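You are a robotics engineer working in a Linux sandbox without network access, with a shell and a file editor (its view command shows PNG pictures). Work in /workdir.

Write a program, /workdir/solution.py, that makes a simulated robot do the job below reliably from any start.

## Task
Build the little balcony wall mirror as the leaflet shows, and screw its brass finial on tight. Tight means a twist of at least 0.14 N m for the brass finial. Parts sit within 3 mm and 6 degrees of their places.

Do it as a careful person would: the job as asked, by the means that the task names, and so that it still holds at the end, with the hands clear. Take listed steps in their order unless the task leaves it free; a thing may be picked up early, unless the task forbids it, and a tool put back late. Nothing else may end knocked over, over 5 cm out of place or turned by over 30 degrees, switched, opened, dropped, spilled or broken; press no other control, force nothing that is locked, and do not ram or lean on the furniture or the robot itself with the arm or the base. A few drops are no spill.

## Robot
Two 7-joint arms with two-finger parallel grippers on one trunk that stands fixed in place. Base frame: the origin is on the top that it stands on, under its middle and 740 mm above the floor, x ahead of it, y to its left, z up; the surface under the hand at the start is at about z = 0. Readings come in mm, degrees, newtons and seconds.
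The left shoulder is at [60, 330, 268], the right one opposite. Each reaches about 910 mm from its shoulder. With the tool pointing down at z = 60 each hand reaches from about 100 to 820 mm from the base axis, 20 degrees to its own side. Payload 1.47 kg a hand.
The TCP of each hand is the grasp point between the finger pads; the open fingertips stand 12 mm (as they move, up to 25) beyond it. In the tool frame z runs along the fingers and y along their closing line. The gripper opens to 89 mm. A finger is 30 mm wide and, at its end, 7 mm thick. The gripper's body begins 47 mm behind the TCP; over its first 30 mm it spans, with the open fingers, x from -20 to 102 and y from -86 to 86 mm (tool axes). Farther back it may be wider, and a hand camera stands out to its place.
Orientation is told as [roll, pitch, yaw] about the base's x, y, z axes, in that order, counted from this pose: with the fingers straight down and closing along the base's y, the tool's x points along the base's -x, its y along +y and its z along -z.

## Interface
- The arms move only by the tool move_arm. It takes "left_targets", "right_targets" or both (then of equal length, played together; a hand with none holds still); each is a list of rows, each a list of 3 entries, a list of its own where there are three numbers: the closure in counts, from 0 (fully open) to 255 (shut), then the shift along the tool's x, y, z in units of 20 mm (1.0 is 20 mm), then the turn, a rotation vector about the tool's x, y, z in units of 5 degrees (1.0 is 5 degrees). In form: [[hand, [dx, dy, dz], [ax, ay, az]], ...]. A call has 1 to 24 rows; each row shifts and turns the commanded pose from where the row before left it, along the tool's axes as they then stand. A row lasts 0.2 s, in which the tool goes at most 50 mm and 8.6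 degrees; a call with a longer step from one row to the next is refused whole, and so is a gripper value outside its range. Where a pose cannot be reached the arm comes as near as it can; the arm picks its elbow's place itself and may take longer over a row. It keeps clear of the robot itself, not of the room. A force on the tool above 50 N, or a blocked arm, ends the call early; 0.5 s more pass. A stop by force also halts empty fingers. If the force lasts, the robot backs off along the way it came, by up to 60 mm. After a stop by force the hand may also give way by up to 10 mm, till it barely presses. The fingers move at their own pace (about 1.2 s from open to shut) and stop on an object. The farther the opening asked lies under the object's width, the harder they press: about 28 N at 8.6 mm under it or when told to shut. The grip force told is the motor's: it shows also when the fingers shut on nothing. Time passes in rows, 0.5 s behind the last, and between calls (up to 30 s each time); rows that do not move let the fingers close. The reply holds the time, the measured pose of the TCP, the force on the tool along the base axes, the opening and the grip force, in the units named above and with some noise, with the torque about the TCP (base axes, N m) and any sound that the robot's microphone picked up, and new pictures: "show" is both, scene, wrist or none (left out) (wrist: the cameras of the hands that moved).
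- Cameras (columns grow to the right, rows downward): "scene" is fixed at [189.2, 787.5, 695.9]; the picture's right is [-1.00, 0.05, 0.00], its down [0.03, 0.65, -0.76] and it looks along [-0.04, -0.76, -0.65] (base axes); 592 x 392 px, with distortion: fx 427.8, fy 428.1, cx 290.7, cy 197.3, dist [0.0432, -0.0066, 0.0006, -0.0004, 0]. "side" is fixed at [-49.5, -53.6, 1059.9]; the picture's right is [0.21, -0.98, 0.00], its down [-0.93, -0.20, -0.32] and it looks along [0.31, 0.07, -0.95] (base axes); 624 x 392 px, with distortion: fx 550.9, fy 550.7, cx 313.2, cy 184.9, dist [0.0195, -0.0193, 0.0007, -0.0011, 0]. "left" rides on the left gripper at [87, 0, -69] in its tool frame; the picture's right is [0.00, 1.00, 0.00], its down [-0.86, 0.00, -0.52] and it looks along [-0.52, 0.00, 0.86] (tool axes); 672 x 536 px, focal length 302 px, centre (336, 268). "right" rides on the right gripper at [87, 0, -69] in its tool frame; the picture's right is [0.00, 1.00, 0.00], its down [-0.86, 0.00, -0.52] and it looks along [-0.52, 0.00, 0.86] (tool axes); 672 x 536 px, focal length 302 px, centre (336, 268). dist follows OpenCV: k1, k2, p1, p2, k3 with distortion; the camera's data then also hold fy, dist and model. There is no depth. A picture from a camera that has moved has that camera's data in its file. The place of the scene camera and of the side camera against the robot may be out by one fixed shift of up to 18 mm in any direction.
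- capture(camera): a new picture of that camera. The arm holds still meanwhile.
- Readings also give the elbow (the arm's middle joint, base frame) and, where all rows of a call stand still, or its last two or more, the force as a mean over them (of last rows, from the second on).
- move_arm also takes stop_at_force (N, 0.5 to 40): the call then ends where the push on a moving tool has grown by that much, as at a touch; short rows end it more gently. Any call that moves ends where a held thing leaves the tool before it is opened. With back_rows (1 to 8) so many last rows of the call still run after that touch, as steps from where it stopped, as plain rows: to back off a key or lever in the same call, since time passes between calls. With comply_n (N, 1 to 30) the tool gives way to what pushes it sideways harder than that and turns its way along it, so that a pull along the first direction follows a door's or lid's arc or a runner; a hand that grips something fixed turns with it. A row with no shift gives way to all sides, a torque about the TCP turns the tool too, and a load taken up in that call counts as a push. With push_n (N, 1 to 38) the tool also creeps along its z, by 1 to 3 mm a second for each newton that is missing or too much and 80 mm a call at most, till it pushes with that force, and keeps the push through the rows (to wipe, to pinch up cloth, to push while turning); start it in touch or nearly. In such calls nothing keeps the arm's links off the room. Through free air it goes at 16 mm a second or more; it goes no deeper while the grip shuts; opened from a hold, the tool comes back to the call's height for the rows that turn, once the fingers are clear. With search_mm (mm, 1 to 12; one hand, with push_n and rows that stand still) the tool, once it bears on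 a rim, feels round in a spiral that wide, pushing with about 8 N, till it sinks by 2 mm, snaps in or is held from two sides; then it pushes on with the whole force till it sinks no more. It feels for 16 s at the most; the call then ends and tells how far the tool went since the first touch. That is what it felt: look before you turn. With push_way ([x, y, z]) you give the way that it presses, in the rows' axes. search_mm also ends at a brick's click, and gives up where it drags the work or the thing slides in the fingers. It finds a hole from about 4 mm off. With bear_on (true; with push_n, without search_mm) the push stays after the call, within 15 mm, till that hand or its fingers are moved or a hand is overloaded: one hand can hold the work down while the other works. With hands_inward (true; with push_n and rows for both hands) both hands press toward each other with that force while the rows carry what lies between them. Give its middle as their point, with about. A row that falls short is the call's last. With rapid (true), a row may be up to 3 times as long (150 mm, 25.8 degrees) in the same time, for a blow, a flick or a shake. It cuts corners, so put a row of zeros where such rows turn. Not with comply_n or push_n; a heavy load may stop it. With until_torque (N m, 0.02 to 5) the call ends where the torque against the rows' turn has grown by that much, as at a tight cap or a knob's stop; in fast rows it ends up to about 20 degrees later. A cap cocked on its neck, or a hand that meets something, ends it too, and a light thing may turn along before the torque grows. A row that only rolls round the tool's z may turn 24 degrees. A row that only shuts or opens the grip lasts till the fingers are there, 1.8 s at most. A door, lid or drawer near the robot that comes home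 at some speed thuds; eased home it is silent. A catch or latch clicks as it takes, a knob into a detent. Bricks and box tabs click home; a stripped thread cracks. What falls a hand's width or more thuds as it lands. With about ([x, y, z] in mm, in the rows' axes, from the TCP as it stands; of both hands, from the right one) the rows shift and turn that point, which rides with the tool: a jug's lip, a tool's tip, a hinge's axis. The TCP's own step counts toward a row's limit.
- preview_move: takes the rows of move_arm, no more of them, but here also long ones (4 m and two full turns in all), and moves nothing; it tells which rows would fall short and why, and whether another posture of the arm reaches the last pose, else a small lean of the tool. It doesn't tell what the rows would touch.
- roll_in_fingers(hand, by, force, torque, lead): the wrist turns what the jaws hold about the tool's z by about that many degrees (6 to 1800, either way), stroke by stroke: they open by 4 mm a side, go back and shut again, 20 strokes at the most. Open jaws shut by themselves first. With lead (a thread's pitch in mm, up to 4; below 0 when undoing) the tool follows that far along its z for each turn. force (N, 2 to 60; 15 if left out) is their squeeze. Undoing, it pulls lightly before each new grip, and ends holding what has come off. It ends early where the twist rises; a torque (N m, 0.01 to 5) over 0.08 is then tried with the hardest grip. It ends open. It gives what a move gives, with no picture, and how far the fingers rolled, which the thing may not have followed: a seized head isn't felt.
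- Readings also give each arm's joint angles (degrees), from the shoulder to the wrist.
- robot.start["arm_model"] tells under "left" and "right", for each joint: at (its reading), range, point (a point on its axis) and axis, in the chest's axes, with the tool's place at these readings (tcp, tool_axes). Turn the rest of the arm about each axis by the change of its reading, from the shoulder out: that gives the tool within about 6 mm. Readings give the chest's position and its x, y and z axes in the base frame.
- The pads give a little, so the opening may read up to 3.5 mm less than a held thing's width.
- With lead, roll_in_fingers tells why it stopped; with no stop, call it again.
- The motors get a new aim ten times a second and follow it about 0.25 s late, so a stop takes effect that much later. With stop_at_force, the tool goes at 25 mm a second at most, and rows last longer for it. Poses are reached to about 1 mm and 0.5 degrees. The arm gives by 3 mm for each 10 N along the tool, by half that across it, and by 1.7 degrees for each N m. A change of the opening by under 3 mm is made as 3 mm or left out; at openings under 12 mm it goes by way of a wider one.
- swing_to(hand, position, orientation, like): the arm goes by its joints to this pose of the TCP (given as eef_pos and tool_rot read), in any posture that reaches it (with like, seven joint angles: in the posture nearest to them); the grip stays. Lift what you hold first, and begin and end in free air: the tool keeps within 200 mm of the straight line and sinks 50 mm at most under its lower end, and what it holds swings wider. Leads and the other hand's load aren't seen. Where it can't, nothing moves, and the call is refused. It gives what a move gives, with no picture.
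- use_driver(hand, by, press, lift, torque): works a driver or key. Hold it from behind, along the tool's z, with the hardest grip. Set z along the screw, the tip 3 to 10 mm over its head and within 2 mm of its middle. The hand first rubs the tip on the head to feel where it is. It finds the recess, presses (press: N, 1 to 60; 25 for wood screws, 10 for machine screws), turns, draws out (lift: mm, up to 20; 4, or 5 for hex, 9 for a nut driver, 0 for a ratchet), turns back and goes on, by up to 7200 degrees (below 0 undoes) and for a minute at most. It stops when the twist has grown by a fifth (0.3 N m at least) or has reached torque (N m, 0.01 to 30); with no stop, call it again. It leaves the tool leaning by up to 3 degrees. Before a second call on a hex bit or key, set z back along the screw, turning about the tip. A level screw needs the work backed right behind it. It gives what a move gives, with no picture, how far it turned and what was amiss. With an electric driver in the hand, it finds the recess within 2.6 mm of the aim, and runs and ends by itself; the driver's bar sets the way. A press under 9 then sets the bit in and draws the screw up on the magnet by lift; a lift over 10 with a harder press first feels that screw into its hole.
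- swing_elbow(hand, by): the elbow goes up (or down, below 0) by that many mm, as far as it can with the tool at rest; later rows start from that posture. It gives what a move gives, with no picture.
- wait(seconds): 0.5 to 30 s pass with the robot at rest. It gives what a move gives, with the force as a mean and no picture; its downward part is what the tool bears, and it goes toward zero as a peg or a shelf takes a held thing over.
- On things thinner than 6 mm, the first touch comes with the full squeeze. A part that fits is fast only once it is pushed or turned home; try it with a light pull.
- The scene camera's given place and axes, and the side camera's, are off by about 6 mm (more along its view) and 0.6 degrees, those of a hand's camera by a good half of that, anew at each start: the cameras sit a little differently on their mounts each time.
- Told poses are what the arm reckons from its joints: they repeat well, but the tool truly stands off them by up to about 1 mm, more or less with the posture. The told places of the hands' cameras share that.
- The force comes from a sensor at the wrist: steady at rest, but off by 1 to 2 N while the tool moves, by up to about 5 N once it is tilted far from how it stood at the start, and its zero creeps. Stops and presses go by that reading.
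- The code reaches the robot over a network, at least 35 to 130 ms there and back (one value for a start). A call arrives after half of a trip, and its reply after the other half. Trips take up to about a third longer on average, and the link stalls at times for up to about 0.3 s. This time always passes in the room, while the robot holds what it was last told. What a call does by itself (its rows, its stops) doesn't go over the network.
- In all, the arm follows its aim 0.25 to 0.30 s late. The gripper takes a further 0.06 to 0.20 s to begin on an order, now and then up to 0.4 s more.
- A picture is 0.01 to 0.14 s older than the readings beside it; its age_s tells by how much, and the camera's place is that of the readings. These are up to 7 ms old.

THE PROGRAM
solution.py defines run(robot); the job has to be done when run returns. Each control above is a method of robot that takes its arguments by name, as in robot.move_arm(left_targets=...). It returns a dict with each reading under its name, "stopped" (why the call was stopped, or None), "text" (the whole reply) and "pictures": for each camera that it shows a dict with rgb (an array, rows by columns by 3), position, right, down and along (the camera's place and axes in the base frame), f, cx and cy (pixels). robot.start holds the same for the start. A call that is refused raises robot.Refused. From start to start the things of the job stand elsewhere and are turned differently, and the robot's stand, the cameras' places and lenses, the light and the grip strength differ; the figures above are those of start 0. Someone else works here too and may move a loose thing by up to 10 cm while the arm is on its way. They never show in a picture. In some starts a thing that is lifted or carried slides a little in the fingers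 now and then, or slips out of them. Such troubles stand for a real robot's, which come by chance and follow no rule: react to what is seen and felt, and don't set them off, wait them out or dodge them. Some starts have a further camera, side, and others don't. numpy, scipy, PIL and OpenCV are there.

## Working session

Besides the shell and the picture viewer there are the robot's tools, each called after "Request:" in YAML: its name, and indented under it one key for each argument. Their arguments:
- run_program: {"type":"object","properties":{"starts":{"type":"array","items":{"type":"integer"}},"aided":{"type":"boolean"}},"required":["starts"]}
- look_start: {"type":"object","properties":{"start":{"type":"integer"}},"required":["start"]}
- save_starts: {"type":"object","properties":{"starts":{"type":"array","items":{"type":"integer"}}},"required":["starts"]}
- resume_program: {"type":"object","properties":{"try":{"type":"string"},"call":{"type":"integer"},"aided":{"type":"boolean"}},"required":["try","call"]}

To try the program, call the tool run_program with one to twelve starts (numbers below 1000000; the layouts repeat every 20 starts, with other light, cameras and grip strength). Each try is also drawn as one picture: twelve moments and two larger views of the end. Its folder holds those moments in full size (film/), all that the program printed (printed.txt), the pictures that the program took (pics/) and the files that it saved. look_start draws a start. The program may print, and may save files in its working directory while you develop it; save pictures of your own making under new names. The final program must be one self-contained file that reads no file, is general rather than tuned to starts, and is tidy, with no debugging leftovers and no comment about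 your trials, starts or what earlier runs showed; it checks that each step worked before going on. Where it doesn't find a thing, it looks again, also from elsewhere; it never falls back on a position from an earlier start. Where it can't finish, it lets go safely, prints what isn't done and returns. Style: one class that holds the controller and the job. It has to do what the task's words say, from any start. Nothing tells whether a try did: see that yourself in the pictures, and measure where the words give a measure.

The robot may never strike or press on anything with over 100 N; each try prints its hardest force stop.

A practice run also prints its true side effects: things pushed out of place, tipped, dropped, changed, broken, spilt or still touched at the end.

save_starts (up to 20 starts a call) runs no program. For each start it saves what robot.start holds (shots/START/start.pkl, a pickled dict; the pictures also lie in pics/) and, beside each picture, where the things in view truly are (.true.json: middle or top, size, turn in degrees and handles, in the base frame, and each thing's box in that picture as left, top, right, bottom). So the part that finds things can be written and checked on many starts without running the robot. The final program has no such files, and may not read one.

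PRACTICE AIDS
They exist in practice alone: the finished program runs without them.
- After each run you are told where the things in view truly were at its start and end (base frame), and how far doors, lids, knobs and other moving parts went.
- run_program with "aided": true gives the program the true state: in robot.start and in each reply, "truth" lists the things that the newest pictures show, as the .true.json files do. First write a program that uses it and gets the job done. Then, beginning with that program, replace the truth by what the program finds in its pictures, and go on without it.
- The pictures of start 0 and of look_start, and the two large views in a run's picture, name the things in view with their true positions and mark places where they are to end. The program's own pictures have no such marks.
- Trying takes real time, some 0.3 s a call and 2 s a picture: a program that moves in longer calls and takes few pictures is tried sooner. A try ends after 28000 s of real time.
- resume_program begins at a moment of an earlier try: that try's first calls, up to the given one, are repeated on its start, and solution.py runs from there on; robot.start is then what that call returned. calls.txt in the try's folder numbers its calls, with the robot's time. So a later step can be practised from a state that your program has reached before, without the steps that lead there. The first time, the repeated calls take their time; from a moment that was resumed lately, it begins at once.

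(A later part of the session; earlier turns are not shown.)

```bash
cd /workdir; cat src/35_arms.py src/38_plan.py src/40_core.py
```

```text
# ---------------------------------------------------------------- arms

SIDES = {"left": 1, "right": -1}
OTHER = {"left": "right", "right": "left"}


def arm_chain(start, hand):
    """The arm's joints and tool at the start, in the base frame."""
    model, chest = start["arm_model"][hand], pose_of(start["chest position"], start["chest axes"])
    tool = pose_of(model["tcp"], model["tool_axes"])
    axes = np.array(model["axis"]) @ chest[:3, :3].T
    return Record(at=np.array(model["at"]), limits=np.array(model["range"]), points=carry(chest, model["point"]),
                  axes=axes / norm(axes, axis=1, keepdims=True), tool=chest @ tool, side=SIDES[hand])


def arm_at(arm, angles):
    """The tool's pose, and each joint's point and axis."""
    turn, shift, points, axes = np.eye(3), np.zeros(3), [], []
    for point, axis, angle in zip(arm.points, arm.axes, np.radians(angles - arm.at)):
        points.append(turn @ point + shift)
        axes.append(turn @ axis)
        turn = turn @ cv2.Rodrigues(axis * angle)[0]
        shift = points[-1] - turn @ point
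    pose = np.eye(4)
    pose[:3, :3], pose[:3, 3] = turn, shift
    return pose @ arm.tool, np.array(points), np.array(axes)


def joints_for(arm, pose, near=None):
    """Joint angles that reach the pose well inside their ranges, or None: elbow up, unless near others."""
    if near is not None:
        return solve_joints(arm, pose, near, 0)
    way = bearing(carry(pose, (0, 0, -200)) - arm.points[0])
    roll = 180 - arm.side * (way - bearing(pose[:3, 1]) + 90)
    for swing in (0, -1, 1):
        seed = [-arm.side * way + 45 * swing, -17, -30 * swing, 120, 50 * swing, 75, wrapped(roll - 60 * swing)]
        angles = solve_joints(arm, pose, seed, 20)
        if angles is not None and arm_at(arm, angles)[1][3, 2] > 330:
            return angles
    return None


def descent(arm, pose, height):
    """The joint angles at the pose after coming down to it from that height, or None."""
    angles = joints_for(arm, shifted(pose, UP * height))
    for share in (0.5, 0.0):
        angles = None if angles is None else joints_for(arm, shifted(pose, UP * height * share), angles)
    return angles


def can_screw(arm, pose):
    """Whether the last joint alone can turn the tool on by well over half a turn from this pose."""
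    angles, way = joints_for(arm, pose), np.sign(arm.axes[6] @ arm.tool[:3, 2])
    return angles is not None and arm.limits[6, 0] < angles[6] + 220 * way < arm.limits[6, 1]


def solve_joints(arm, pose, seed, relaxing):
    """For the first so many steps the spare freedom straightens the arm and draws it from its limits."""
    low, high = (arm.limits + (5, -5)).T
    angles = np.array(seed, float)
    for step in range(40):
        tool, points, axes = arm_at(arm, angles)
        miss = np.r_[(pose[:3, 3] - tool[:3, 3]) / 300, cv2.Rodrigues(pose[:3, :3] @ tool[:3, :3].T)[0].ravel()]
        if step >= relaxing and norm(miss) < 1e-3:
            return angles
        slopes = np.vstack([np.cross(axes, tool[:3, 3] - points).T / 300, axes.T])
        ease = (np.clip(angles, low + 15, high - 15) - angles - angles * (0, 0, 0.1, 0, 0.1, 0, 0)) * (step < relaxing)
        free = np.ones(7)
        for _ in range(2):
            solver = (slopes * free).T @ inverse(slopes * free @ slopes.T + 1e-3 * np.eye(6))
            change = np.degrees(solver @ miss) + ease * free - solver @ slopes @ (ease * free)
            free = 1.0 * ((angles > low) | (change > 0)) * ((angles < high) | (change < 0))
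            if free.all():
                break
        angles = np.clip(angles + change * 25 / max(25, np.abs(change).max()), low, high)
    return None


def limbs(arm, angles):
    """Upper arm and forearm as obstacles."""
    points = arm_at(arm, angles)[1]
    obstacles = []
    for a, b in (points[[1, 3]], points[[3, 5]]):
        slope = np.degrees(np.arccos((b - a)[2] / norm(b - a)))
        obstacles.append((frame(a, 0, slope, bearing(b - a)), [rod(65, (-50, norm(b - a) + 50))]))
    return obstacles


@functools.lru_cache(maxsize=None)
def hand_cloud(gap):
    """Points all over the hand, each with the room that it wants: fingers may pass closer than the rest."""
    near, rest = gripper_solids(gap)
    fingers, body = surface(near[1:], 5.0), surface(near[:1] + rest, 12.0)
    return np.vstack([fingers, body]), np.r_[np.zeros(len(fingers)), np.full(len(body), 3.0)]


def clearance(points, margins, obstacles, enough=40.0):
    """The least room between the points, less their margins, and the obstacles: pairs of pose and solids."""
    least = enough
    for pose, solids in obstacles:
        local = carry(inverse(pose), points)
        low, high = local.min(0), local.max(0)
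        for box in solids:
            if np.maximum(box.low - high, low - box.high).max() < least + np.max(margins):
                least = min(least, (distance(local, box) - margins).min())
    return least


# ---------------------------------------------------------------- grasps and steps

def grasp(width, contact, heading, lean, bite, aside=0.0, cost=0.0, roll=0.0):
    """The tool's pose in a part's frame. The fingertips pass the contact point by the bite."""
    tool = frame(contact, roll, lean, heading) @ FINGERS_DOWN @ frame((-aside, 0, bite - fingertip(width)))
    return Record(tool=tool, width=width, cost=cost + abs(lean) / 15)


def railing_grasps(places, headings):
    return [grasp(6, (x, 0, 30), heading, lean, 9, cost=abs(x) / 25)
            for x in places for heading in headings for lean in (0, -10, 10, -15, 15, -20, 20, -25, 25, -35, 35)]


def round_grasps(width, height, bites, leans):
    """Leaning fingers take the part near their lower corner."""
    return [grasp(width, (0, 0, height), 0, lean, bite, -np.sign(lean) * aside, (bites[0] - bite + aside) / 5)
            for lean in leans for bite in bites for aside in ((0, 5, 10) if lean else (0,))]


GRASPS = {
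    "short railing": railing_grasps((0, -10, -16, -19, -22, -25), (0, 180)),
    "long railing": railing_grasps((0, -20, 20, -32, 32, -43, 43), (0,)),
    "pillar": [grasp(17, (0, 0, 104), 0, lean, 16 if abs(lean) < 30 else 7) for lean in range(-30, 91, 10)],
    "canopy": [grasp(54, (0, 0, 16), heading, 0, 3.5, cost=cost) for heading, cost in ((90, 0), (270, 1), (0, 3), (180, 3))],
    "dome": round_grasps(50, 8, (5, 3.5), range(-30, 41, 10)) + [grasp(50, (0, 0, 8), 0, 0, -2, cost=14)],
    "finial": round_grasps(20, 7, (5,), (0,)),
}

# Grasps that serve only to bring a part to a better place: across the finial at any angle, or by its ends.
SPARE_GRASPS = {
    **GRASPS,
    "finial": [grasp(20, (0, 0, 7), 0, lean, bite, aside, (7.5 - bite) / 3)
               for lean in range(-135, 136, 15) for aside in (0, -10, 10) for bite in (7.5, 3.5)]
    + [grasp(32, (0, 0, 16), 0, 0, 4.5, aside, 8, roll) for aside in (0, -10, 10) for roll in (-90, 90)],
}

# The most that the hand can lean near the table.
STEEPEST = 62

# Let go with less than this tilt, a part comes to stand on the table.
STANDS = {"short railing": 3, "long railing": 3, "pillar": 2, "canopy": 3, "dome": 15, "finial": 31}

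# The lead of the finial's thread, and the twist in N m from which it counts as tight.
PITCH, TIGHT = 1.0, 0.14

# In the leaflet's order: the part, its seat in the sill's frame, and how far above the seat it first meets it.
STEPS = [Record(kind=kind, seat=seat, entry=entry, hand=hand) for kind, seat, entry, hand in (
    ("short railing", frame((-66, -16, 11), yaw=90), 7, "left"),
    ("short railing", frame((66, -16, 11), yaw=90), 7, "left"),
    ("long railing", frame((0, -40, 11)), 38, "left"),
    ("pillar", frame((-46, -18, 9)), 9, "left"),
    ("pillar", frame((46, -18, 9)), 9, "left"),
    ("canopy", frame((0, 0, 118)), 58, "right"),
    ("dome", frame((0, 0, 140)), 36, "right"),
    ("finial", frame((0, 0, 167.3)), 8.3, "right"),
)]

# A railing enters corner first: its slope, and how far short of the slot's end that corner is aimed.
WEDGES = {"short railing": (3.5, 1.5), "long railing": (1.6, 0.7)}


def wedge(kind, hold):
    """The tool's move that tips a held part about the corner which is to enter first, and the way to that corner."""
    end = np.sign(inverse(hold)[0, 3]) if SHAPES[kind].period == 180 else -1
    corner = hold @ frame((end * SHAPES[kind].hull[:, 0].max(), 0, 0))
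    return corner @ frame(pitch=end * WEDGES.get(kind, (0, 0))[0]) @ inverse(corner), end


# Where to try beside a rim, nearest first. The camera judges best across its view, so most hops go along it.
HOPS = sorted(((0.45 * i + 0.225 * (j % 2), 0.4 * j, 0) for i in range(-5, 6) for j in range(-3, 4)),
              key=lambda hop: np.hypot(hop[0], 1.6 * hop[1]))[1:50]

# Where the right hand looks from, as place, heading and lean; the left hand takes the mirror images.
LOOKOUTS = [((260, -220, 400), 0, 0), ((360, -200, 370), 180, 10), ((190, -230, 300), 135, 25),
            ((340, -450, 370), 180, 10), ((380, 0, 400), 180, 10), ((300, -400, 380), 90, 10),
            ((330, -100, 380), -90, 10), ((200, 0, 420), -30, 0)]


def lookout(hand, number):
    (x, y, z), heading, lean = LOOKOUTS[number]
    return tool_pose((x, -SIDES[hand] * y, z), -SIDES[hand] * heading, lean)


def viewpoint(target, reach, heading, lean):
    """The tool's pose that shows the target from that far, just in front of the fingers."""
    tool = tool_pose((0, 0, 0), heading, lean)
    return shifted(tool, target - carry(tool, np.add((87, 0, -69), np.multiply(reach, (-0.39, 0, 0.92)))))


# ---------------------------------------------------------------- the job

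ROOM = [solid(1500, 1500, (-100, 0)), solid((690, 900), 1500, (0, 900)), solid(1500, (-900, -730), (0, 900))]
UNSEEN = ROOM + [solid((120, 700), 900, (0, 180)), solid((470, 700), 900, (0, 270))]
TRUNK = [rod(50, (0, 75)), solid((-68, 78), 33, (75, 120)), solid((-60, 25), 25, (0, 900))]
COLUMN = [rod(64, (0, 25)), rod(52, (0, 200)), rod(72, (200, 345))]

# Each hand keeps this far from the other arm's shoulder; its TCP and its load keep farther off by so much.
BERTH = [rod(122, (205, 330)), rod(100, (170, 365))]
TCP_BERTH, LOAD_BERTH = 52, 28

# Shares of a contour that match the picture: enough to confirm a thing that is known to be there,
# to believe in a thing, and to stop looking for a better one.
GLIMPSED, TRUSTED, SURE = 0.3, 0.5, 0.7
FOUND = 1.05

# From how many pixels across a picture may overrule an earlier one.
CLOSE = {"canopy": 65, "long railing": 32, "short railing": 25, "pillar": 35, "dome": 32, "finial": 25}


class MirrorBuilder:
    """Moves both arms, keeps track of the things on the table and builds the mirror."""

    def __init__(self, robot):
        self.robot = robot
        self.readings = dict(robot.start)
        self.arms = {hand: arm_chain(robot.start, hand) for hand in SIDES}
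        self.mounts = {hand: None for hand in SIDES}
        self.closures = {hand: 0 for hand in SIDES}
        self.casts = {hand: [] for hand in SIDES}
        self.out_of_reach = {hand: [] for hand in SIDES}
        self.aim = None
        self.things = []
        self.memory = []
        self.upset = {"finial"}
        self.steps_done = 0
        self.twist = 0.0

    # ------------------------------------------------------------ readings and plain moves

    def call(self, control, **arguments):
        reply = getattr(self.robot, control)(**arguments)
        self.readings.update(reply)
        return reply

    def tool(self, hand):
        return frame(self.readings[hand + "_eef_pos"], *self.readings[hand + "_tool_rot"]) @ FINGERS_DOWN

    def angles(self, hand):
        return np.array(self.readings[hand + "_joint angles"], float)

    def gap(self, hand):
        return min(max(self.readings[hand + "_finger_gap"], 0.0), 89.0)

    def rows(self, hand, goal, step, turn=8.0):
        start = self.tool(hand)
        length, angle = apart(start, goal)
        count = int(max(length / step, angle / turn) + 1)
        poses = [between(start, goal, i / count) for i in range(count + 1)]
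        steps = [untwist(inverse(a) @ b) for a, b in zip(poses, poses[1:])]
        return [[self.closures[hand], (s[:3] / 20).tolist(), (s[3:] / 5).tolist()] for s in steps]

    def play(self, hand, rows, **options):
        """Tells whether all rows ran."""
        for first in range(0, len(rows), 24):
            reply = self.call("move_arm", **{hand + "_targets": rows[first:first + 24]}, **options)
            if "out of reach" in reply["text"]:
                raise self.dead_end(hand, "falls short")
            if reply["stopped"]:
                return False
        return True

    def move(self, hand, goal, step=25.0, **options):
        """Goes straight to the goal. After a push the arm's own aim may be off, so it gets a second go."""
        for _ in range(2):
            if self.play(hand, self.rows(hand, goal, step), **options) and apart(self.tool(hand), goal)[0] < 3:
                return
            if self.readings["stopped"]:
                break
        raise RuntimeError(f"the {hand} hand was stopped on its way: {self.readings['stopped']}")

    def dead_end(self, hand, what):
        """The setback of not getting there; the pose that the hand was bound for is not tried again."""
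        self.out_of_reach[hand].append((self.aim, 8))
        return RuntimeError(f"the {hand} hand {what}")

    def barred(self, hand, tool):
        return any(max(apart(tool, pose)) < radius for pose, radius in self.out_of_reach[hand])

    def roll(self, hand, angle, count, **options):
        """Turns the tool about its own z, in so many rows."""
        self.play(hand, [[self.closures[hand], [0, 0, 0], [0, 0, angle / count / 5]]] * count, **options)

    def set_gap(self, hand, gap):
        self.closures[hand] = int(np.clip(round(255 * (1 - gap / 88.9)), 0, 255))
        self.play(hand, [[self.closures[hand], [0, 0, 0], [0, 0, 0]]])

    # ------------------------------------------------------------ room to move

    def load(self, hand):
        return next((thing for thing in self.things if thing.carrier == hand), None)

    def robot_parts(self, hand):
        """The trunk and the other arm."""
        other = OTHER[hand]
        found = [(np.eye(4), TRUNK), (self.tool(other), sum(gripper_solids(self.gap(other)), []))]
        found += [(frame(arm.points[0] * (1, 1, 0)), COLUMN) for arm in self.arms.values()]
        return found + limbs(self.arms[other], self.angles(other))

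    def solids_of(self, things):
        return [(self.place_of(thing), SHAPES[thing.kind].solids) for thing in things]

    def berth(self, hand):
        return [(frame(self.arms[OTHER[hand]].points[0] * (1, 1, 0)), BERTH)]

    def keep_outs(self, hand):
        return self.berth(hand) + self.robot_parts(hand)

    def scenery(self, hand, without=None):
        return self.solids_of(thing for thing in self.things if thing is not without and thing.carrier != hand)

    def obstacles(self, hand, without=None):
        return [(frame((-25, 25, 0)), ROOM)] + self.scenery(hand, without) + self.keep_outs(hand)

    def place_of(self, thing):
        """A thing's pose is kept in the frame of its carrier: a hand, the sill or none."""
        if thing.carrier in SIDES:
            return self.tool(thing.carrier) @ thing.pose
        return self.sill.pose @ thing.pose if thing.carrier else thing.pose

    def loose(self, kind):
        return [thing for thing in self.things if thing.kind == kind and thing.carrier is None]

    @property
    def sill(self):
        return self.loose("sill")[0]

    def free(self, hand, tools, room, robot_room=3.0, walls=True):
        """Whether the hand and its load have that room from the scenery, and from the robot, at all these poses."""
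        points, margins = hand_cloud(round(self.gap(hand)))
        load = self.load(hand)
        held = carry(load.pose, SHAPES[load.kind].points) if load else np.zeros((0, 3))
        body = np.vstack([points, held]), np.pad(margins, (0, len(held)))
        tips = np.vstack([(0, 0, 0), held]), np.r_[TCP_BERTH, np.full(len(held), LOAD_BERTH)]
        scenery = self.scenery(hand) + walls * [(np.eye(4), ROOM if self.loose("leaflet") else UNSEEN)]
        demands = ((*tips, self.berth(hand), robot_room), (*body, scenery, room), (*body, self.keep_outs(hand), robot_room))
        return all(clearance(carry(tool, cloud), extra, obstacles, least + 1) > least
                   for first in (2, 0, 1, 3) for tool in tools[first::4] for cloud, extra, obstacles, least in demands)

    def gate(self, hand, pose, angles, height, ahead):
        """The pose raised to that height and moved ahead (below 0: toward the shoulder), if the line to it is free."""
        arm = self.arms[hand]
        way = 0 if ahead > 0 else bearing(pose[:3, 3] - arm.points[0])
        gate = shifted(pose, carry(frame(yaw=way), (ahead, 0, max(0, height - pose[2, 3]))))
        joints = joints_for(arm, gate, angles)
        if joints is not None and joints_for(arm, pose, joints) is not None:
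            if self.free(hand, line(pose, gate)[1:], 10 if ahead else -20, -3, walls=False):
                return Record(pose=gate, joints=joints)
        return None

    def route(self, hand, goal, lowest):
        """The lowest height at which the arm can swing over all that is in the way, and the swing's two ends."""
        start = self.tool(hand)
        leave = functools.lru_cache(None)(functools.partial(self.gate, hand, start, self.angles(hand)))
        arrive = functools.lru_cache(None)(functools.partial(self.gate, hand, goal, None))
        heights, aheads = range(max(lowest, int(min(start[2, 3], goal[2, 3]))), 600, 25), (0, 60, 130, -80, -180)
        for height, out, back in sorted(itertools.product(heights, aheads, aheads), key=lambda way: np.abs(way) @ (1, 3, 3)):
            first, last = leave(height, out), arrive(height, back)
            if first and last:
                way = np.linspace(first.joints, last.joints, int(np.abs(last.joints - first.joints).max() / 4) + 8)
                if self.free(hand, [arm_at(self.arms[hand], angles)[0] for angles in way], 20):
                    return height, first, last
        raise self.dead_end(hand, "finds no free way")

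    def travel(self, hand, aim, offset=(0, 0, 0)):
        """Goes to the aim, or that far off it: straight if that is near; else rises, swings across and comes down."""
        self.aim, goal = aim, shifted(aim, offset)
        length, angle = apart(self.tool(hand), goal)
        if length < 150 and angle < 35 and joints_for(self.arms[hand], goal, self.angles(hand)) is not None:
            if self.free(hand, line(self.tool(hand), goal), 10):
                return self.move(hand, goal)
        height = -50
        for _ in range(4):
            height, first, last = self.route(hand, goal, height + 50)
            if apart(self.tool(hand), first.pose)[0] > 2:
                self.move(hand, first.pose)
            if self.swing(hand, self.angles(hand), last.joints, last.pose):
                return self.move(hand, goal) if apart(last.pose, goal)[0] > 2 else None
        raise self.dead_end(hand, "is refused every way")

    def swing(self, hand, first, last, goal, splits=2):
        """Goes by the joints, and tells whether it got there.

        The robot would leave a wide arc for a way of its own, so that is gone in halves, as is a refused swing.
        """
        middle = (first + last) / 2
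        start, *arc, end = (arm_at(self.arms[hand], angles)[0] for angles in np.linspace(first, last, 9))
        chord = np.linspace(start[:3, 3], end[:3, 3], 50)
        if all(norm(chord - pose[:3, 3], axis=1).min() < 120 and pose[2, 3] > chord[:, 2].min() - 30 for pose in arc):
            turn = Rotation.from_matrix((goal @ FINGERS_DOWN)[:3, :3]).as_euler("xyz", degrees=True)
            try:
                if self.call("swing_to", hand=hand, position=goal[:3, 3].tolist(), orientation=turn.tolist(),
                             like=last.tolist())["stopped"]:
                    raise RuntimeError(f"the {hand} hand was stopped on its way: {self.readings['stopped']}")
                return True
            except self.robot.Refused:
                splits -= 1
        return (splits >= 0 and self.swing(hand, first, middle, arc[3], splits)
                and self.swing(hand, middle, last, goal, splits))

    def park(self, hand):
        goal = tool_pose((400, SIDES[hand] * 560, 480), 180)
        if apart(self.tool(hand), goal)[0] > 10:
            self.travel(hand, goal)
```

```bash
cd /workdir; cat src/50_look.py src/60_handle.py
```

```text
    # ------------------------------------------------------------ looking

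    def snap(self, hand):
        picture = self.call("capture", camera=hand)["pictures"][hand]
        if self.mounts[hand] is None:
            camera = pose_of(picture["position"], [picture[name] for name in ("right", "down", "along")])
            self.mounts[hand] = inverse(self.tool(hand)) @ camera
        if len(self.casts[hand]) < 7:
            self.casts[hand].append(colour_gains(picture["rgb"]))
        image = np.float32(picture["rgb"] * np.median(self.casts[hand], axis=0))
        return Record(image=cv2.GaussianBlur(image, (0, 0), 0.6), camera=self.tool(hand) @ self.mounts[hand],
                      focal=picture["f"], centre=np.array([picture["cx"], picture["cy"]]),
                      hand=hand, tool=self.tool(hand), gap=self.gap(hand))

    def shape_of(self, kind):
        """The sill is looked for together with what is built on it."""
        return with_riders(SHAPES[kind], [(part.pose, SHAPES[part.kind]) for part in self.things if part.carrier == kind])

    def blockers(self, view, without=()):
        """What may hide a thing in the picture."""
        things = [thing for thing in self.things if thing.trust > TRUSTED and thing.kind not in TRAYS
                  and not any(thing is other or thing.carrier == other.kind for other in without)]
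        return [(view.tool, gripper_solids(view.gap)[0])] + self.solids_of(things)

    def floor_at(self, point):
        trays = [thing for thing in self.things if thing.kind in TRAYS]
        inside = any(distance(carry(inverse(tray.pose), [(*point[:2], 2)]), SHAPES[tray.kind].solids[0])[0] < 0
                     for tray in trays)
        return 5.0 if inside else 0.0

    def settled(self, kind, pose):
        """The nearest pose in which the thing rests on the table or on a tray."""
        pose, posture = max(itertools.product([pose @ turn for turn in likenesses(kind)], POSTURES[kind]),
                            key=lambda pair: round(pair[0][2, :3] @ pair[1][2, :3], 5))
        rest = frame(yaw=bearing((pose @ inverse(posture))[:3, 0])) @ posture
        middle = carry(pose, SHAPES[kind].middle)
        floor = self.floor_at(middle) if kind in GRASPS else 0.0
        return shifted(rest, np.r_[(middle - carry(rest, SHAPES[kind].middle))[:2], floor])

    def refit(self, view, kind, pose, blockers):
        guess = self.settled(kind, pose)
        middle = frame(carry(guess, SHAPES[kind].middle))
        return fit(view, self.shape_of(kind), guess, middle, (4, 4, 1, 0.3, 0.3, 4), blockers)

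    def track(self, view, thing):
        """Fits a resting thing where it was last seen. Tells whether the picture shows it there."""
        model, blockers = SHAPES[thing.kind], self.blockers(view, [thing])
        result = self.refit(view, thing.kind, thing.pose, blockers)
        close = detail(view, thing.kind, thing.pose) > CLOSE.get(thing.kind, 0) and result.seen > 0.6
        if result.seen < (0.15 if thing.kind == "sill" else 0.5) or not (close or result.match > thing.trust - 0.2):
            return False
        if thing.kind in ("short railing", "canopy") and result.match > TRUSTED:
            middle = frame(carry(result.pose, model.middle))
            rival = self.refit(view, thing.kind, middle @ frame(yaw=180) @ inverse(middle) @ result.pose, blockers)
            thing.lead += (result.match - rival.match) * (detail(view, thing.kind, thing.pose) / 40) ** 2
            if thing.lead < 0:
                result, thing.lead = rival, -thing.lead
        if thing.kind in self.upset and thing.trust > TRUSTED and result.match > GLIMPSED and norm(result.change[:3]) < 2:
            result.match = max(result.match, TRUSTED + 0.01)
        thing.trust = result.match if close else max(thing.trust, result.match)
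        if result.match > TRUSTED:
            thing.pose, thing.close = result.pose, close
        return result.match > TRUSTED

    def spot(self, view, family):
        """All things of this family that the picture seems to show."""
        earlier = sum(FAMILIES[:FAMILIES.index(family)], ())
        known = [thing for thing in self.things if thing.trust > TRUSTED and thing.kind not in TRAYS
                 and (thing.carrier in SIDES or (thing.carrier or thing.kind) in earlier)]
        masks = [(view.tool, gripper_solids(view.gap)[0])] + self.solids_of(known)
        covered = silhouette(view, masks + (self.robot_parts(view.hand) if "pillar" in earlier else []))
        blockers, found = self.blockers(view, sum(map(self.loose, family), [])), []
        for kind in family:
            postures = POSTURES[kind] if kind in self.upset else POSTURES[kind][:1]
            for sighting in sightings(view, kind, self.shape_of(kind), postures, covered, blockers):
                result = self.refit(view, kind, sighting.pose, blockers)
                enough = 0.75 if kind in TRAYS else max(TRUSTED, FOUND - sighting.score)
                if result.seen > enough and result.match > enough and detail(view, kind, result.pose) > 14:
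                    found.append(Record(kind=kind, pose=result.pose, carrier=None, trust=result.match, lead=0.0,
                                        close=detail(view, kind, result.pose) > CLOSE.get(kind, 0)))
        return found

    def backing(self, thing):
        """How well earlier pictures bear out the posture of a thing that may lie in several ways."""
        if thing.kind not in self.upset or thing.trust < TRUSTED:
            return 0.0
        model, total = SHAPES[thing.kind], 0.0
        for view in self.memory:
            result = fit(view, model, thing.pose, frame(carry(thing.pose, model.middle)), (1, 1, 0.5, 0.3, 0.3, 2),
                         self.blockers(view, self.loose(thing.kind)), (3, 2, 2))
            total += result.match * result.seen * min(1, detail(view, thing.kind, thing.pose) / 40) ** 2
        return total

    def review(self, view, families=FAMILIES):
        """Brings the loose things up to date with the picture, and adds those that are missing."""
        for family in families:
            loose = sum(map(self.loose, family), [])
            wanted = {kind: 1 + (kind in PAIRS) - sum(thing.kind == kind for thing in self.things if thing.carrier)
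                      for kind in family}
            upset = [self.track(view, thing) and thing.close and thing.kind in self.upset for thing in loose]
            if len(loose) < sum(wanted.values()) or any(upset) or any(thing.trust < SURE for thing in loose):
                candidates = loose + self.spot(view, family)
                for thing in candidates:
                    thing.merit = thing.trust + self.backing(thing)
                rest = [thing for thing in self.things if thing.kind not in family or thing.carrier]
                self.things = rest + list(best_company(candidates, wanted))
        self.memory = [view] + [other for other in self.memory if max(apart(view.camera, other.camera)) > 10][:5]

    def can_look_from(self, hand, pose):
        return (not self.barred(hand, pose) and joints_for(self.arms[hand], pose) is not None
                and self.free(hand, [pose], 25, 15))

    def look_from(self, hand, pose, families=FAMILIES):
        self.park(OTHER[hand])
        self.travel(hand, pose)
        view = self.snap(hand)
        self.review(view, families)
        return view

    def inspect(self, hand, thing, reach=250):
        """Looks at the thing from near by, with whichever hand can. Yields a picture from each side in turn."""
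        for turn, lean, side in itertools.product((0, 45, -45, 90, -90, 180), (-25, 0, 25), (hand, OTHER[hand])):
            middle = carry(self.place_of(thing), SHAPES[thing.kind].middle)
            pose = viewpoint(middle, reach, 180 + turn, lean)
            view = Record(camera=pose @ self.mounts[side])
            others = [other for other in self.things if other is not thing and not other.carrier == thing.carrier == "sill"]
            if (not self.load(side) and self.can_look_from(side, pose)
                    and in_sight(view, middle[None] + 10 * UP, self.solids_of(others) + self.robot_parts(side), 3.0)[0]):
                self.park(OTHER[side])
                if self.reaches(side, pose):
                    yield self.look_from(side, pose)

    def locate(self, hand, kind):
        """The surest loose thing of this kind; while there is none, both hands go round their lookouts."""
        for side, number in [(side, n) for side in (hand, OTHER[hand]) for n in range(len(LOOKOUTS))] + [(None, 0)]:
            trusted = [thing for thing in self.loose(kind) if thing.trust > TRUSTED]
            if trusted:
                return max(trusted, key=lambda thing: thing.trust)
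            if number == 3:
                self.upset.add(kind)
            if side and not self.barred(side, lookout(side, number)):
                self.look_from(side, lookout(side, number))
        raise RuntimeError(f"the {kind} is nowhere to be seen")

    def survey(self, hand):
        """Finds how the hand's camera truly sits, from pictures of the sill taken all round, and what they show."""
        model, centre = self.shape_of("sill"), frame((0, 0, 50))
        views = [self.look_from(hand, lookout(hand, number), FAMILIES[:2])
                 for number in ((0, 1, 2) if hand == "right" else (1,))]
        self.locate(hand, "leaflet")
        self.locate(hand, "sill")
        way = bearing(self.sill.pose[:3, 3] - self.arms[hand].points[0])
        shots = []
        for turn, reach, lean in ((50, 330, 20), (115, 370, 0), (180, 310, 25), (245, 370, 0), (310, 330, 20)):
            pose = viewpoint(carry(self.sill.pose, centre[:3, 3]), reach, way - SIDES[hand] * turn, lean)
            if not self.can_look_from(hand, pose):
                continue
            view = self.look_from(hand, pose, FAMILIES[:2])
            views.append(view)
            result = fit(view, model, self.sill.pose, self.sill.pose @ centre, (8, 8, 8, 2, 2, 4),
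                         self.blockers(view, [self.sill]), (10, 6, 4, 3, 2, 2))
            if result.match > TRUSTED and result.seen > 0.5:
                shots.append((view.camera, inverse(view.camera) @ result.pose @ centre))
        rest = self.settled("sill", self.sill.pose) @ centre

        def misses(changes):
            back = inverse(rest @ twist(changes[6:]))
            errors = [untwist(back @ camera @ twist(changes[:6]) @ seen) / (0.5, 0.5, 1, 0.3, 0.3, 0.15)
                      for camera, seen in shots]
            return np.concatenate(errors + [changes / (3, 3, 3, 0.4, 0.4, 0.4, 99, 99, 0.3, 0.05, 0.05, 99)])

        answer = least_squares(misses, np.zeros(12))
        if len(shots) < 3 or np.abs(answer.fun).max() > 5:
            raise RuntimeError(f"the {hand} camera's pictures of the sill disagree")
        self.mounts[hand] = self.mounts[hand] @ twist(answer.x[:6])
        self.sill.pose = rest @ twist(answer.x[6:]) @ inverse(centre)
        for view in views:
            view.camera = view.camera @ twist(answer.x[:6])
            self.review(view)

    # ------------------------------------------------------------ choosing where to take hold

    def awkwardness(self, hand, tool, gaps, obstacles, least):
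        """The cost of coming straight down to this pose; infinite where the least room or the reach is lacking."""
        arm, room = self.arms[hand], 10.0
        for gap, rise in [(gap, 0) for gap in gaps] + [(max(gaps), rise) for rise in (8, 18, 35, 70, 130)]:
            points, margins = hand_cloud(gap)
            room = clearance(carry(tool, points) + UP * rise, margins, obstacles, room)
            if room < least:
                return np.inf
        angles = descent(arm, tool, 110)
        if angles is None or self.barred(hand, tool):
            return np.inf
        cramp = max(0, 30 - np.abs(arm.limits.T - angles).min())
        stretch = max(0, norm((carry(tool, (0, 0, -300)) - arm.points[0])[:2]) - 500)
        return 20 / (max(room, 0) + 1) - 1.8 + cramp / 12 + stretch / 60

    def reaches(self, hand, tool, straight=False):
        """Asks the robot whether the hand gets there, in any posture or straight from where it is."""
        step = untwist(inverse(self.tool(hand)) @ tool)
        row = [self.closures[hand], (step[:3] / 20).tolist(), (step[3:] / 5).tolist()]
        text = self.call("preview_move", **{hand + "_targets": [row]})["text"]
        return "every row is in reach" in text or (not straight and "another posture of the arm reaches" in text)

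    def first_in_reach(self, hand, options):
        """The first option that the robot itself says it can reach, and also the pose on the way there."""
        for option in options:
            if not self.barred(hand, option.tool) and self.reaches(hand, option.tool) and self.reaches(hand, option.via):
                return option
            self.out_of_reach[hand].append((option.tool, 4))
        return None

    def ranked(self, hand, options, gaps, obstacles, least, most=24):
        """Of the options, each with a tool pose and a cost, those that have room, the cheapest first."""
        rated = []
        for option in sorted(options, key=lambda option: option.cost):
            if len(rated) == most or sum(other.cost < option.cost + 1.5 for other in rated) > 3:
                break
            option.cost += self.awkwardness(hand, option.tool, gaps, obstacles, least)
            if option.cost < np.inf:
                rated.append(option)
        return sorted(rated, key=lambda option: option.cost)

    def seatings(self, hand, step, thing, hold, width, most=3, least=1.5):
        """The ways to bring a part that lies so in the hand to its seat; best is to face the sill's front."""
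        above = carry(shifted(self.sill.pose @ step.seat, UP * (step.entry + 70)), SHAPES[step.kind].points)
        if clearance(above, LOAD_BERTH, self.berth(hand)) < least + 3:
            return []
        options, (points, margins) = [], hand_cloud(width)
        for turn in likenesses(step.kind):
            tool = self.sill.pose @ step.seat @ turn @ inverse(hold)
            facing = np.cos(np.radians(heading_of(tool) - bearing(self.sill.pose[:3, 1])))
            blind = step.kind in PAIRS + RAILINGS and facing < -0.5
            tipped = tool @ wedge(step.kind, hold)[0]
            if step.kind in WEDGES and clearance(carry(tipped, points), margins, self.keep_outs(hand), 5) < least:
                continue
            if step.kind != "finial" or can_screw(self.arms[hand], tool):
                options.append(Record(tool=tool, via=tipped, seat=step.seat @ turn, cost=1 - facing + 3 * blind))
        return self.ranked(hand, options, (width, width + 10), self.obstacles(hand, thing), least, most)

    def free_spots(self, hand, thing):
        """The places on the table that are most open and easiest to reach, each with a cost."""
        spots = np.array(list(itertools.product(range(160, 561, 20), range(-560, 561, 20), [0])), float)
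        obstacles = self.scenery(hand, thing) + [(np.eye(4), TRUNK)]
        low, high = (np.min([distance(carry(inverse(pose), spots + UP * z), box)
                             for pose, solids in obstacles for box in solids], axis=0).clip(0, 140) for z in (8, 110))
        stretch = np.abs(norm((spots - self.arms[hand].points[0])[:, :2], axis=1) - 380)
        haul = norm(spots - self.place_of(thing)[:3, 3], axis=1) + np.abs(spots[:, 1])
        costs = (280 - low - high) / 40 + stretch / 50 + haul / 300 + 99 * ((low < 55) | (high < 75))
        chosen = []
        for i in np.argsort(costs):
            if len(chosen) < 5 and costs[i] < 99 and all(norm(spots[i] - spot) > 70 for _, spot in chosen):
                chosen.append((costs[i], spots[i]))
        return chosen

    def landings(self, hand, thing, spots, hold, width, most=1):
        """The ways to put down a part that lies so in the hand: upright if it can stand, else lying."""
        model, options = SHAPES[thing.kind], []
        upright = np.degrees(np.arctan2(hold[0, 2], -hold[2, 2]))
        for lean in {np.clip(upright, -STEEPEST, STEEPEST), upright - np.copysign(90, upright), 0.0}:
            tool = tool_pose((0, 0, 0), 0, lean)
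            tilt = tilt_of(tool @ hold)
            stands = tilt < STANDS[thing.kind]
            foot = np.r_[carry(tool @ hold, model.middle)[:2], carry(tool @ hold, model.points)[:, 2].min()]
            tool = shifted(tool, -foot)
            clear = carry(tool, hand_cloud(width + 10)[0])[:, 2].min() > 0.5
            if clear and abs(lean) <= STEEPEST and (stands or abs(tilt - 90) < 3):
                options += [Record(tool=frame(spot, yaw=heading) @ tool, via=frame(spot + UP * 80, yaw=heading) @ tool,
                                   cost=cost + (tilt / 15 if stands else 10))
                            for cost, spot in spots for heading in range(0, 360, 30)]
        return self.ranked(hand, options, (width, width + 10), self.obstacles(hand, thing), 0.5, most)

    def plan_grasp(self, hand, thing, grasps, sequel):
        """The cheapest grasp, counting the cheapest of the ways on from there that the sequel lists."""
        self.park(OTHER[hand])
        plans, obstacles, own = [], self.obstacles(hand, thing), self.solids_of([thing])
        for choice in sorted(grasps, key=lambda choice: choice.cost) + [None]:
            while plans and (choice is None or plans[0].cost < choice.cost + 4):
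                plan = plans.pop(0)
                if self.first_in_reach(hand, plan.sequels) and self.first_in_reach(hand, [plan]):
                    return plan
            if choice is None:
                return None
            gap = choice.width + 16
            tools = [thing.pose @ turn @ choice.tool for turn in likenesses(thing.kind)]
            options = [Record(tool=tool, grasp=choice, cost=choice.cost + tilt_of(tool @ FINGERS_DOWN) / 30)
                       for tool in tools if abs(tool[2, 1]) < 0.1 and tool[2, 2] < -0.4]
            if options and clearance(carry(options[0].tool, hand_cloud(gap)[0]), 0.0, own) > 3:
                options = self.ranked(hand, options, (choice.width, gap), obstacles, 0.7)
                sequels = sequel(inverse(choice.tool), choice.width) if options else []
                plans += [Record(hand=hand, tool=option.tool, via=shifted(option.tool, UP * 110), grasp=choice,
                                 sequels=sequels, cost=option.cost + sequels[0].cost) for option in options if sequels]
                plans.sort(key=lambda plan: plan.cost)

    def choose(self, step, thing):
        """The plan for taking the thing, and whether its grasp serves to seat it. The nearer hand is asked first."""
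        for direct in (True, False):
            plans = []
            for hand in sorted(SIDES, key=lambda hand: -SIDES[hand] * thing.pose[1, 3]):
                if not any(plan.cost < (8 if direct else 16) for plan in plans):
                    sequel = (functools.partial(self.seatings, hand, step, thing) if direct else
                              functools.partial(self.landings, hand, thing, self.free_spots(hand, thing)))
                    plan = self.plan_grasp(hand, thing, (GRASPS if direct else SPARE_GRASPS)[step.kind], sequel)
                    plans += [plan] if plan else []
            if plans:
                return min(plans, key=lambda plan: plan.cost), direct
        raise RuntimeError(f"there is no way to take the {step.kind}")
```

```bash
cd /workdir; cat src/65_pick.py src/70_place.py src/80_job.py
```

```text
    # ------------------------------------------------------------ picking up

    def find_again(self, hand, kind, plan):
        """Looks once more; gives the thing and the tool's pose for it, or None if the plan no longer holds."""
        view = self.snap(hand)
        self.review(view)
        options = [(thing, thing.pose @ turn @ plan.grasp.tool) for thing in self.loose(kind)
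                   if self.track(view, thing) for turn in likenesses(kind)]
        for thing, tool in sorted(options, key=lambda option: sum(apart(option[1], plan.tool)))[:1]:
            gaps = (plan.grasp.width, plan.grasp.width + 16)
            cost = self.awkwardness(hand, tool, gaps, self.obstacles(hand, thing), 0.0)
            if max(apart(tool, plan.tool)) < 10 and cost < np.inf:
                if not self.reaches(hand, tool, True):
                    raise self.dead_end(hand, f"cannot come down to the {kind}")
                return thing, tool
        return None

    def pick(self, hand, kind, plan, tries):
        """Comes down in stages, looking at each, and lifts the thing if it is where planned."""
        self.park(OTHER[hand])
        self.set_gap(hand, plan.grasp.width + 16)
        self.travel(hand, plan.tool, UP * 110)
        found = self.find_again(hand, kind, plan)
        if found:
            thing, plan.tool = found
            top = carry(thing.pose, SHAPES[kind].points)[:, 2].max()
            lowest = carry(plan.tool, hand_cloud(plan.grasp.width + 16)[0])[:, 2].min()
            self.move(hand, shifted(plan.tool, UP * (top - lowest + 12)))
            found = self.find_again(hand, kind, plan)
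        if found:
            found[0].tries = tries
            self.grip(hand, *found, plan.grasp.width)

    def grip(self, hand, thing, tool, width):
        self.move(hand, shifted(tool, UP * (self.tool(hand)[2, 3] - tool[2, 3] - 4)))
        self.move(hand, tool, 4.0, stop_at_force=6)
        self.set_gap(hand, 0)
        if not width - 4 < self.gap(hand) < width + 2:
            self.set_gap(hand, width + 16)
            raise RuntimeError(f"the fingers missed the {thing.kind}")
        thing.carrier, thing.width = hand, width
        thing.pose = thing.taken = inverse(self.tool(hand)) @ thing.pose
        self.move(hand, shifted(tool, UP * 15), 4.0)
        self.move(hand, shifted(tool, UP * 60))
        self.check_hold(self.snap(hand))

    def check_hold(self, view):
        """Finds how the part lies between the fingers: as it was taken, unless it has plainly slid or swung."""
        thing = self.load(view.hand)
        if view.gap < thing.width - 4:
            raise RuntimeError(f"the {thing.kind} has slipped out")
        pads = frame((0, 0, fingertip(view.gap) - 8))
        blockers = [(view.tool, gripper_solids(view.gap + 7)[0])] + self.blockers(view, [thing])[1:]

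        def attempt(slide, swing, spread=(0.8, 0.7, 4, 0.4, 5, 0.4)):
            guess = view.tool @ pads @ frame((0, 0, slide), pitch=swing) @ inverse(pads) @ thing.taken
            return fit(view, SHAPES[thing.kind], guess, view.tool @ pads, spread, blockers)

        kept, slid = attempt(0, 0, (0.4, 0.7, 0.3, 0.4, 0.5, 0.4)), attempt(0, 0)
        if kept.seen < 0.4:
            return
        if max(kept.match, slid.match) < 0.6:
            others = [attempt(slide, swing) for slide in (0, 8) for swing in range(-90, 91, 10)]
            slid = max([slid] + others, key=lambda result: result.match * min(result.seen / 0.6, 1) - 0.1 * (result is not slid))
        if max(kept.match, slid.match) < GLIMPSED:
            raise RuntimeError(f"the {thing.kind} lies in the fingers in no known way")
        if slid.match > kept.match + 0.1:
            kept, thing.taken = slid, inverse(view.tool) @ slid.pose
        thing.pose = inverse(view.tool) @ kept.pose

    def fetch(self, step):
        """Takes the step's part and tells in which hand. With one hold it gets two tries at its seat, or none."""
        for _ in range(10):
            for hand in filter(self.load, SIDES):
                self.load(hand).tries -= 1
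                if self.load(hand).tries >= 0:
                    return hand
                self.set_aside(hand)
            thing = self.locate(step.hand, step.kind)
            if step.kind in self.upset and not thing.close:
                next(self.inspect(step.hand, thing), None)
                thing = self.locate(step.hand, step.kind)
            plan, direct = self.choose(step, thing)
            self.pick(plan.hand, step.kind, plan, 2 if direct else 0)
        raise RuntimeError(f"the {step.kind} is not where it seems to be")

    # ------------------------------------------------------------ putting down

    def press_down(self, hand, goal, force=4):
        """Sinks gently to the goal. Tells how far above it the hand has stopped."""
        self.play(hand, self.rows(hand, goal, 1.5, 1.0), stop_at_force=force)
        return self.tool(hand)[2, 3] - goal[2, 3]

    def feel_in(self, hand, goal, slack):
        """Sinks to within the slack of the goal; wherever the part meets a rim, it is lifted and tried beside."""
        thing, best, hops = self.load(hand), np.inf, iter(())
        while True:
            short = self.press_down(hand, goal)
            if short < slack:
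                return short
            if short < best - 1.5:
                best, middle, hops = short, goal, iter(HOPS)
            hop = next(hops, None)
            if hop is None or self.gap(hand) < thing.width - 4:
                raise RuntimeError(f"the {thing.kind} does not go into its seat")
            goal = shifted(middle, carry(frame(yaw=heading_of(middle)), hop))
            self.move(hand, shifted(self.tool(hand), 2 * UP))
            self.move(hand, shifted(goal, (best + 2) * UP))

    def withdraw(self, hand, width):
        self.set_gap(hand, width + 10)
        self.move(hand, shifted(self.tool(hand), UP * 25), 8.0)
        self.move(hand, shifted(self.tool(hand), UP * 60))

    def set_aside(self, hand):
        """Puts the held part down on a free spot of the table."""
        thing = self.load(hand)
        with contextlib.suppress(RuntimeError):
            self.check_hold(self.snap(hand))
        options = self.landings(hand, thing, self.free_spots(hand, thing), thing.pose, thing.width, 20)
        plan = self.first_in_reach(hand, options)
        if plan is None:
            thing.tries = 1
            raise RuntimeError(f"there is no room to put the {thing.kind} down")
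        self.travel(hand, plan.tool, UP * 80)
        if (not self.play(hand, self.rows(hand, shifted(plan.tool, UP * 15), 25), stop_at_force=6)
                or self.press_down(hand, shifted(plan.tool, -5 * UP)) > 15):
            raise self.dead_end(hand, f"meets something where it would put the {thing.kind} down")
        thing.carrier, thing.pose = None, self.settled(thing.kind, self.place_of(thing))
        self.withdraw(hand, thing.width)
        self.review(self.snap(hand))

    def line_up(self, hand, step):
        """Brings the part over its seat. Gives the seat, turned as the part is."""
        thing = self.load(hand)
        for _ in range(5):
            self.locate(hand, "sill")
            plan = self.first_in_reach(hand, self.seatings(hand, step, thing, thing.pose, thing.width, 24, -1.5))
            if plan is None:
                raise RuntimeError(f"the {hand} hand finds no way to the seat of the {step.kind}")
            offsets = [carry(frame(yaw=heading_of(plan.tool)), (ahead, 0, step.entry + 70)) for ahead in (80, 40, 0)]
            self.travel(hand, plan.tool, next(
                (offset for offset in offsets if step.kind == "canopy"
                 and self.free(hand, [shifted(plan.tool, offset)], 20, 15)), offsets[-1]))
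            for rise in (8, 5):
                view = self.snap(hand)
                self.check_hold(view)
                in_view = visible_contour(view, self.shape_of("sill"), self.sill.pose, self.blockers(view, [self.sill]))[1]
                if not self.track(view, self.sill) and (rise == 8 or in_view > 0.3):
                    self.sill.trust = 0.0
                    self.review(view, [("sill",)])
                    break
                goal = self.sill.pose @ plan.seat @ inverse(thing.pose)
                if max(apart(goal, plan.tool)) > 10:
                    break
                if not self.reaches(hand, goal @ wedge(step.kind, thing.pose)[0], True):
                    raise self.dead_end(hand, f"cannot come down to the seat of the {step.kind}")
                self.move(hand, shifted(goal, UP * (step.entry + rise)), 5.0, stop_at_force=6)
            else:
                return plan.seat
        raise RuntimeError("the sill is not where it seems to be")

    def wedge_in(self, hand, step, goal):
        """Dips a railing's corner into the slot, slides it to the slot's end and levels it. Gives the goal from there."""
        hold, back = self.load(hand).pose, WEDGES[step.kind][1]
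        tilt, end = wedge(step.kind, hold)
        along = end * (goal @ hold)[:3, 0]
        dipped = shifted(goal @ tilt, 3.5 * UP - back * along)
        self.move(hand, shifted(dipped, UP * (step.entry + 1.5)))
        self.feel_in(hand, dipped, 1.5)
        for slide in (back + 0.6, 1.2, 1.2, 1.2):
            self.play(hand, self.rows(hand, shifted(self.tool(hand), slide * along), 1.5), stop_at_force=2.5)
            dipped = self.tool(hand)
            goal = shifted(goal, (1, 1, 0) * (dipped @ inverse(tilt) - goal)[:3, 3])
            if self.press_down(hand, shifted(goal, 2.5 * UP), 6) < 1.0 and not self.readings["stopped"]:
                return goal
            self.move(hand, dipped)
        raise RuntimeError(f"the {step.kind} does not go into its slot")

    def insert(self, hand, step):
        """Lowers the held part into its seat and lets go of it once it is seen to be there."""
        seat, thing = self.line_up(hand, step), self.load(hand)
        goal = self.sill.pose @ seat @ inverse(thing.pose)
        if step.kind in WEDGES:
            goal = self.wedge_in(hand, step, goal)
        if self.feel_in(hand, shifted(goal, -5 * UP), 7.5) < 0.7:
            raise RuntimeError(f"the {step.kind} meets no seat")
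        self.check_hold(self.snap(hand))
        miss = untwist(inverse(self.sill.pose @ seat) @ self.place_of(thing))
        if abs(miss[2]) > 3 or norm(miss[3:5]) > 4:
            raise RuntimeError(f"the {step.kind} has slid in the fingers instead of going in")
        thing.carrier, thing.pose = "sill", seat
        self.withdraw(hand, thing.width)

    def shows_seated(self, view, thing):
        self.track(view, self.sill)
        seat = self.place_of(thing)
        middle = frame(carry(seat, SHAPES[thing.kind].middle))
        result = fit(view, SHAPES[thing.kind], seat, middle, (1, 1, 2, 1, 1, 1), self.blockers(view, [thing]))
        return result.seen > 0.4 and result.match > 0.4 and norm(result.change[:3]) < 3 and norm(result.change[3:6]) < 5

    def check_seat(self, hand, thing):
        """Makes sure of the part from where the hand is, or else from other sides."""
        views = itertools.chain([self.snap(hand)], itertools.islice(self.inspect(hand, thing), 3))
        if not any(self.shows_seated(view, thing) for view in views):
            self.lose(thing)
            raise RuntimeError(f"the {thing.kind} is not in its seat")

    # ------------------------------------------------------------ the finial

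    def start_thread(self, hand, step):
        """Feels the height of the stud's top with the finial's rim, then lowers the finial's hole onto it.

        Gives the height from which it has yet to be screwed down.
        """
        seat, thing = self.line_up(hand, step), self.load(hand)
        goal = self.sill.pose @ seat @ inverse(thing.pose)
        beside = goal @ frame((0, 4, 0))
        self.move(hand, shifted(beside, UP * (step.entry + 4)))
        rim = self.press_down(hand, beside)
        if abs(rim - step.entry) > 3:
            raise RuntimeError("the finial does not meet the stud")
        for pose in (beside, goal):
            self.move(hand, shifted(pose, UP * (rim + 2)))
        sunk = rim - self.feel_in(hand, goal, rim - 1.5)
        thing.carrier, thing.pose = "sill", seat
        return step.entry - sunk

    def tighten(self, hand):
        """One stroke, in which the mirror is pressed onto the table so that it stays. Gives the twist reached."""
        zero, torques, turned = self.readings[hand + "_torque"][2], [0.0, 0.0], 0
        self.set_gap(hand, 0)
        while turned < 200:
            best = max(np.convolve(torques, (0.5, 0.5), "valid"))
            if best >= TIGHT + 0.05 or (best >= TIGHT + 0.03 and torques[-1] < best - 0.04):
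                break
            angle = 3 if torques[-1] > 0.05 else 10
            self.roll(hand, angle, 2, push_n=6 + 15 * best)
            torques.append(self.readings[hand + "_torque"][2] - zero)
            turned += angle
        return best

    def fasten(self, hand, height):
        """Spins the finial down from that height to just above the dome, then tightens it stroke by stroke."""
        start = heading_of(self.tool(hand))
        self.closures[hand] = round(255 * (1 - 30 / 88.9))
        self.call("roll_in_fingers", hand=hand, by=np.clip(360 * (height - 0.8) / PITCH, 360, 1800), lead=PITCH, torque=0.05)
        for _ in range(7):
            level = self.tool(hand)[2, 3]
            self.set_gap(hand, 30)
            self.move(hand, shifted(self.tool(hand), 8 * UP))
            self.roll(hand, 45 - (start - heading_of(self.tool(hand)) + 45) % 360, 15)
            self.move(hand, shifted(self.tool(hand), (level - self.tool(hand)[2, 3]) * UP), 4.0)
            self.twist = self.tighten(hand)
            if self.twist >= TIGHT + 0.03:
                return self.withdraw(hand, 24)
        raise RuntimeError("the finial does not get tight")

    # ------------------------------------------------------------ the whole job

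    def add(self, step):
        """Does one of the leaflet's steps, or after a setback what remains of it."""
        built = [thing for thing in self.things if thing.carrier == "sill"]
        if len(built) > self.steps_done:
            hand, thing = step.hand, min(built, key=lambda thing: apart(thing.pose, step.seat)[0])
        else:
            hand = self.fetch(step)
            thing = self.load(hand)
            if step.kind == "finial":
                self.fasten(hand, self.start_thread(hand, step))
            else:
                self.insert(hand, step)
        self.check_seat(hand, thing)
        if step.kind == "finial" and self.twist < TIGHT:
            raise RuntimeError("the finial is not tight")
        self.steps_done += 1

    def lose(self, thing):
        """Forgets where the thing is, and that it was upright."""
        self.things = [other for other in self.things if other is not thing]
        self.upset.add(thing.kind)

    def recover(self):
        """After a setback the hands rise clear; what they should not hold they let go first."""
        for hand in SIDES:
            thing = self.load(hand)
            if thing and self.gap(hand) < thing.width - 4:
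                self.lose(thing)
            if not self.load(hand) and self.closures[hand] == 255:
                self.set_gap(hand, self.gap(hand) + 12)
            rise = min(80, 300 - self.tool(hand)[2, 3])
            if rise > 0:
                self.call("move_arm", **{hand + "_targets": self.rows(hand, shifted(self.tool(hand), UP * rise), 5)},
                          stop_at_force=10)

    def persist(self, action, *arguments, tries=8):
        """Tries the action till it works, and tells whether it did."""
        for _ in range(tries):
            try:
                action(*arguments)
                return True
            except (RuntimeError, self.robot.Refused) as setback:
                print(f"Setback: {setback}.")
                self.recover()
        return False

    def build(self):
        if all(self.persist(self.survey, hand, tries=3) for hand in ("right", "left")):
            all(self.persist(self.add, step) for step in STEPS)
        for hand in SIDES:
            if self.load(hand):
                self.persist(self.set_aside, hand, tries=3)
            self.persist(self.park, hand, tries=3)
        if self.steps_done < len(STEPS):
            print("Not done:", ", ".join(step.kind for step in STEPS[self.steps_done:]))
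        else:
            print("The mirror is built and its finial is tight.")
```

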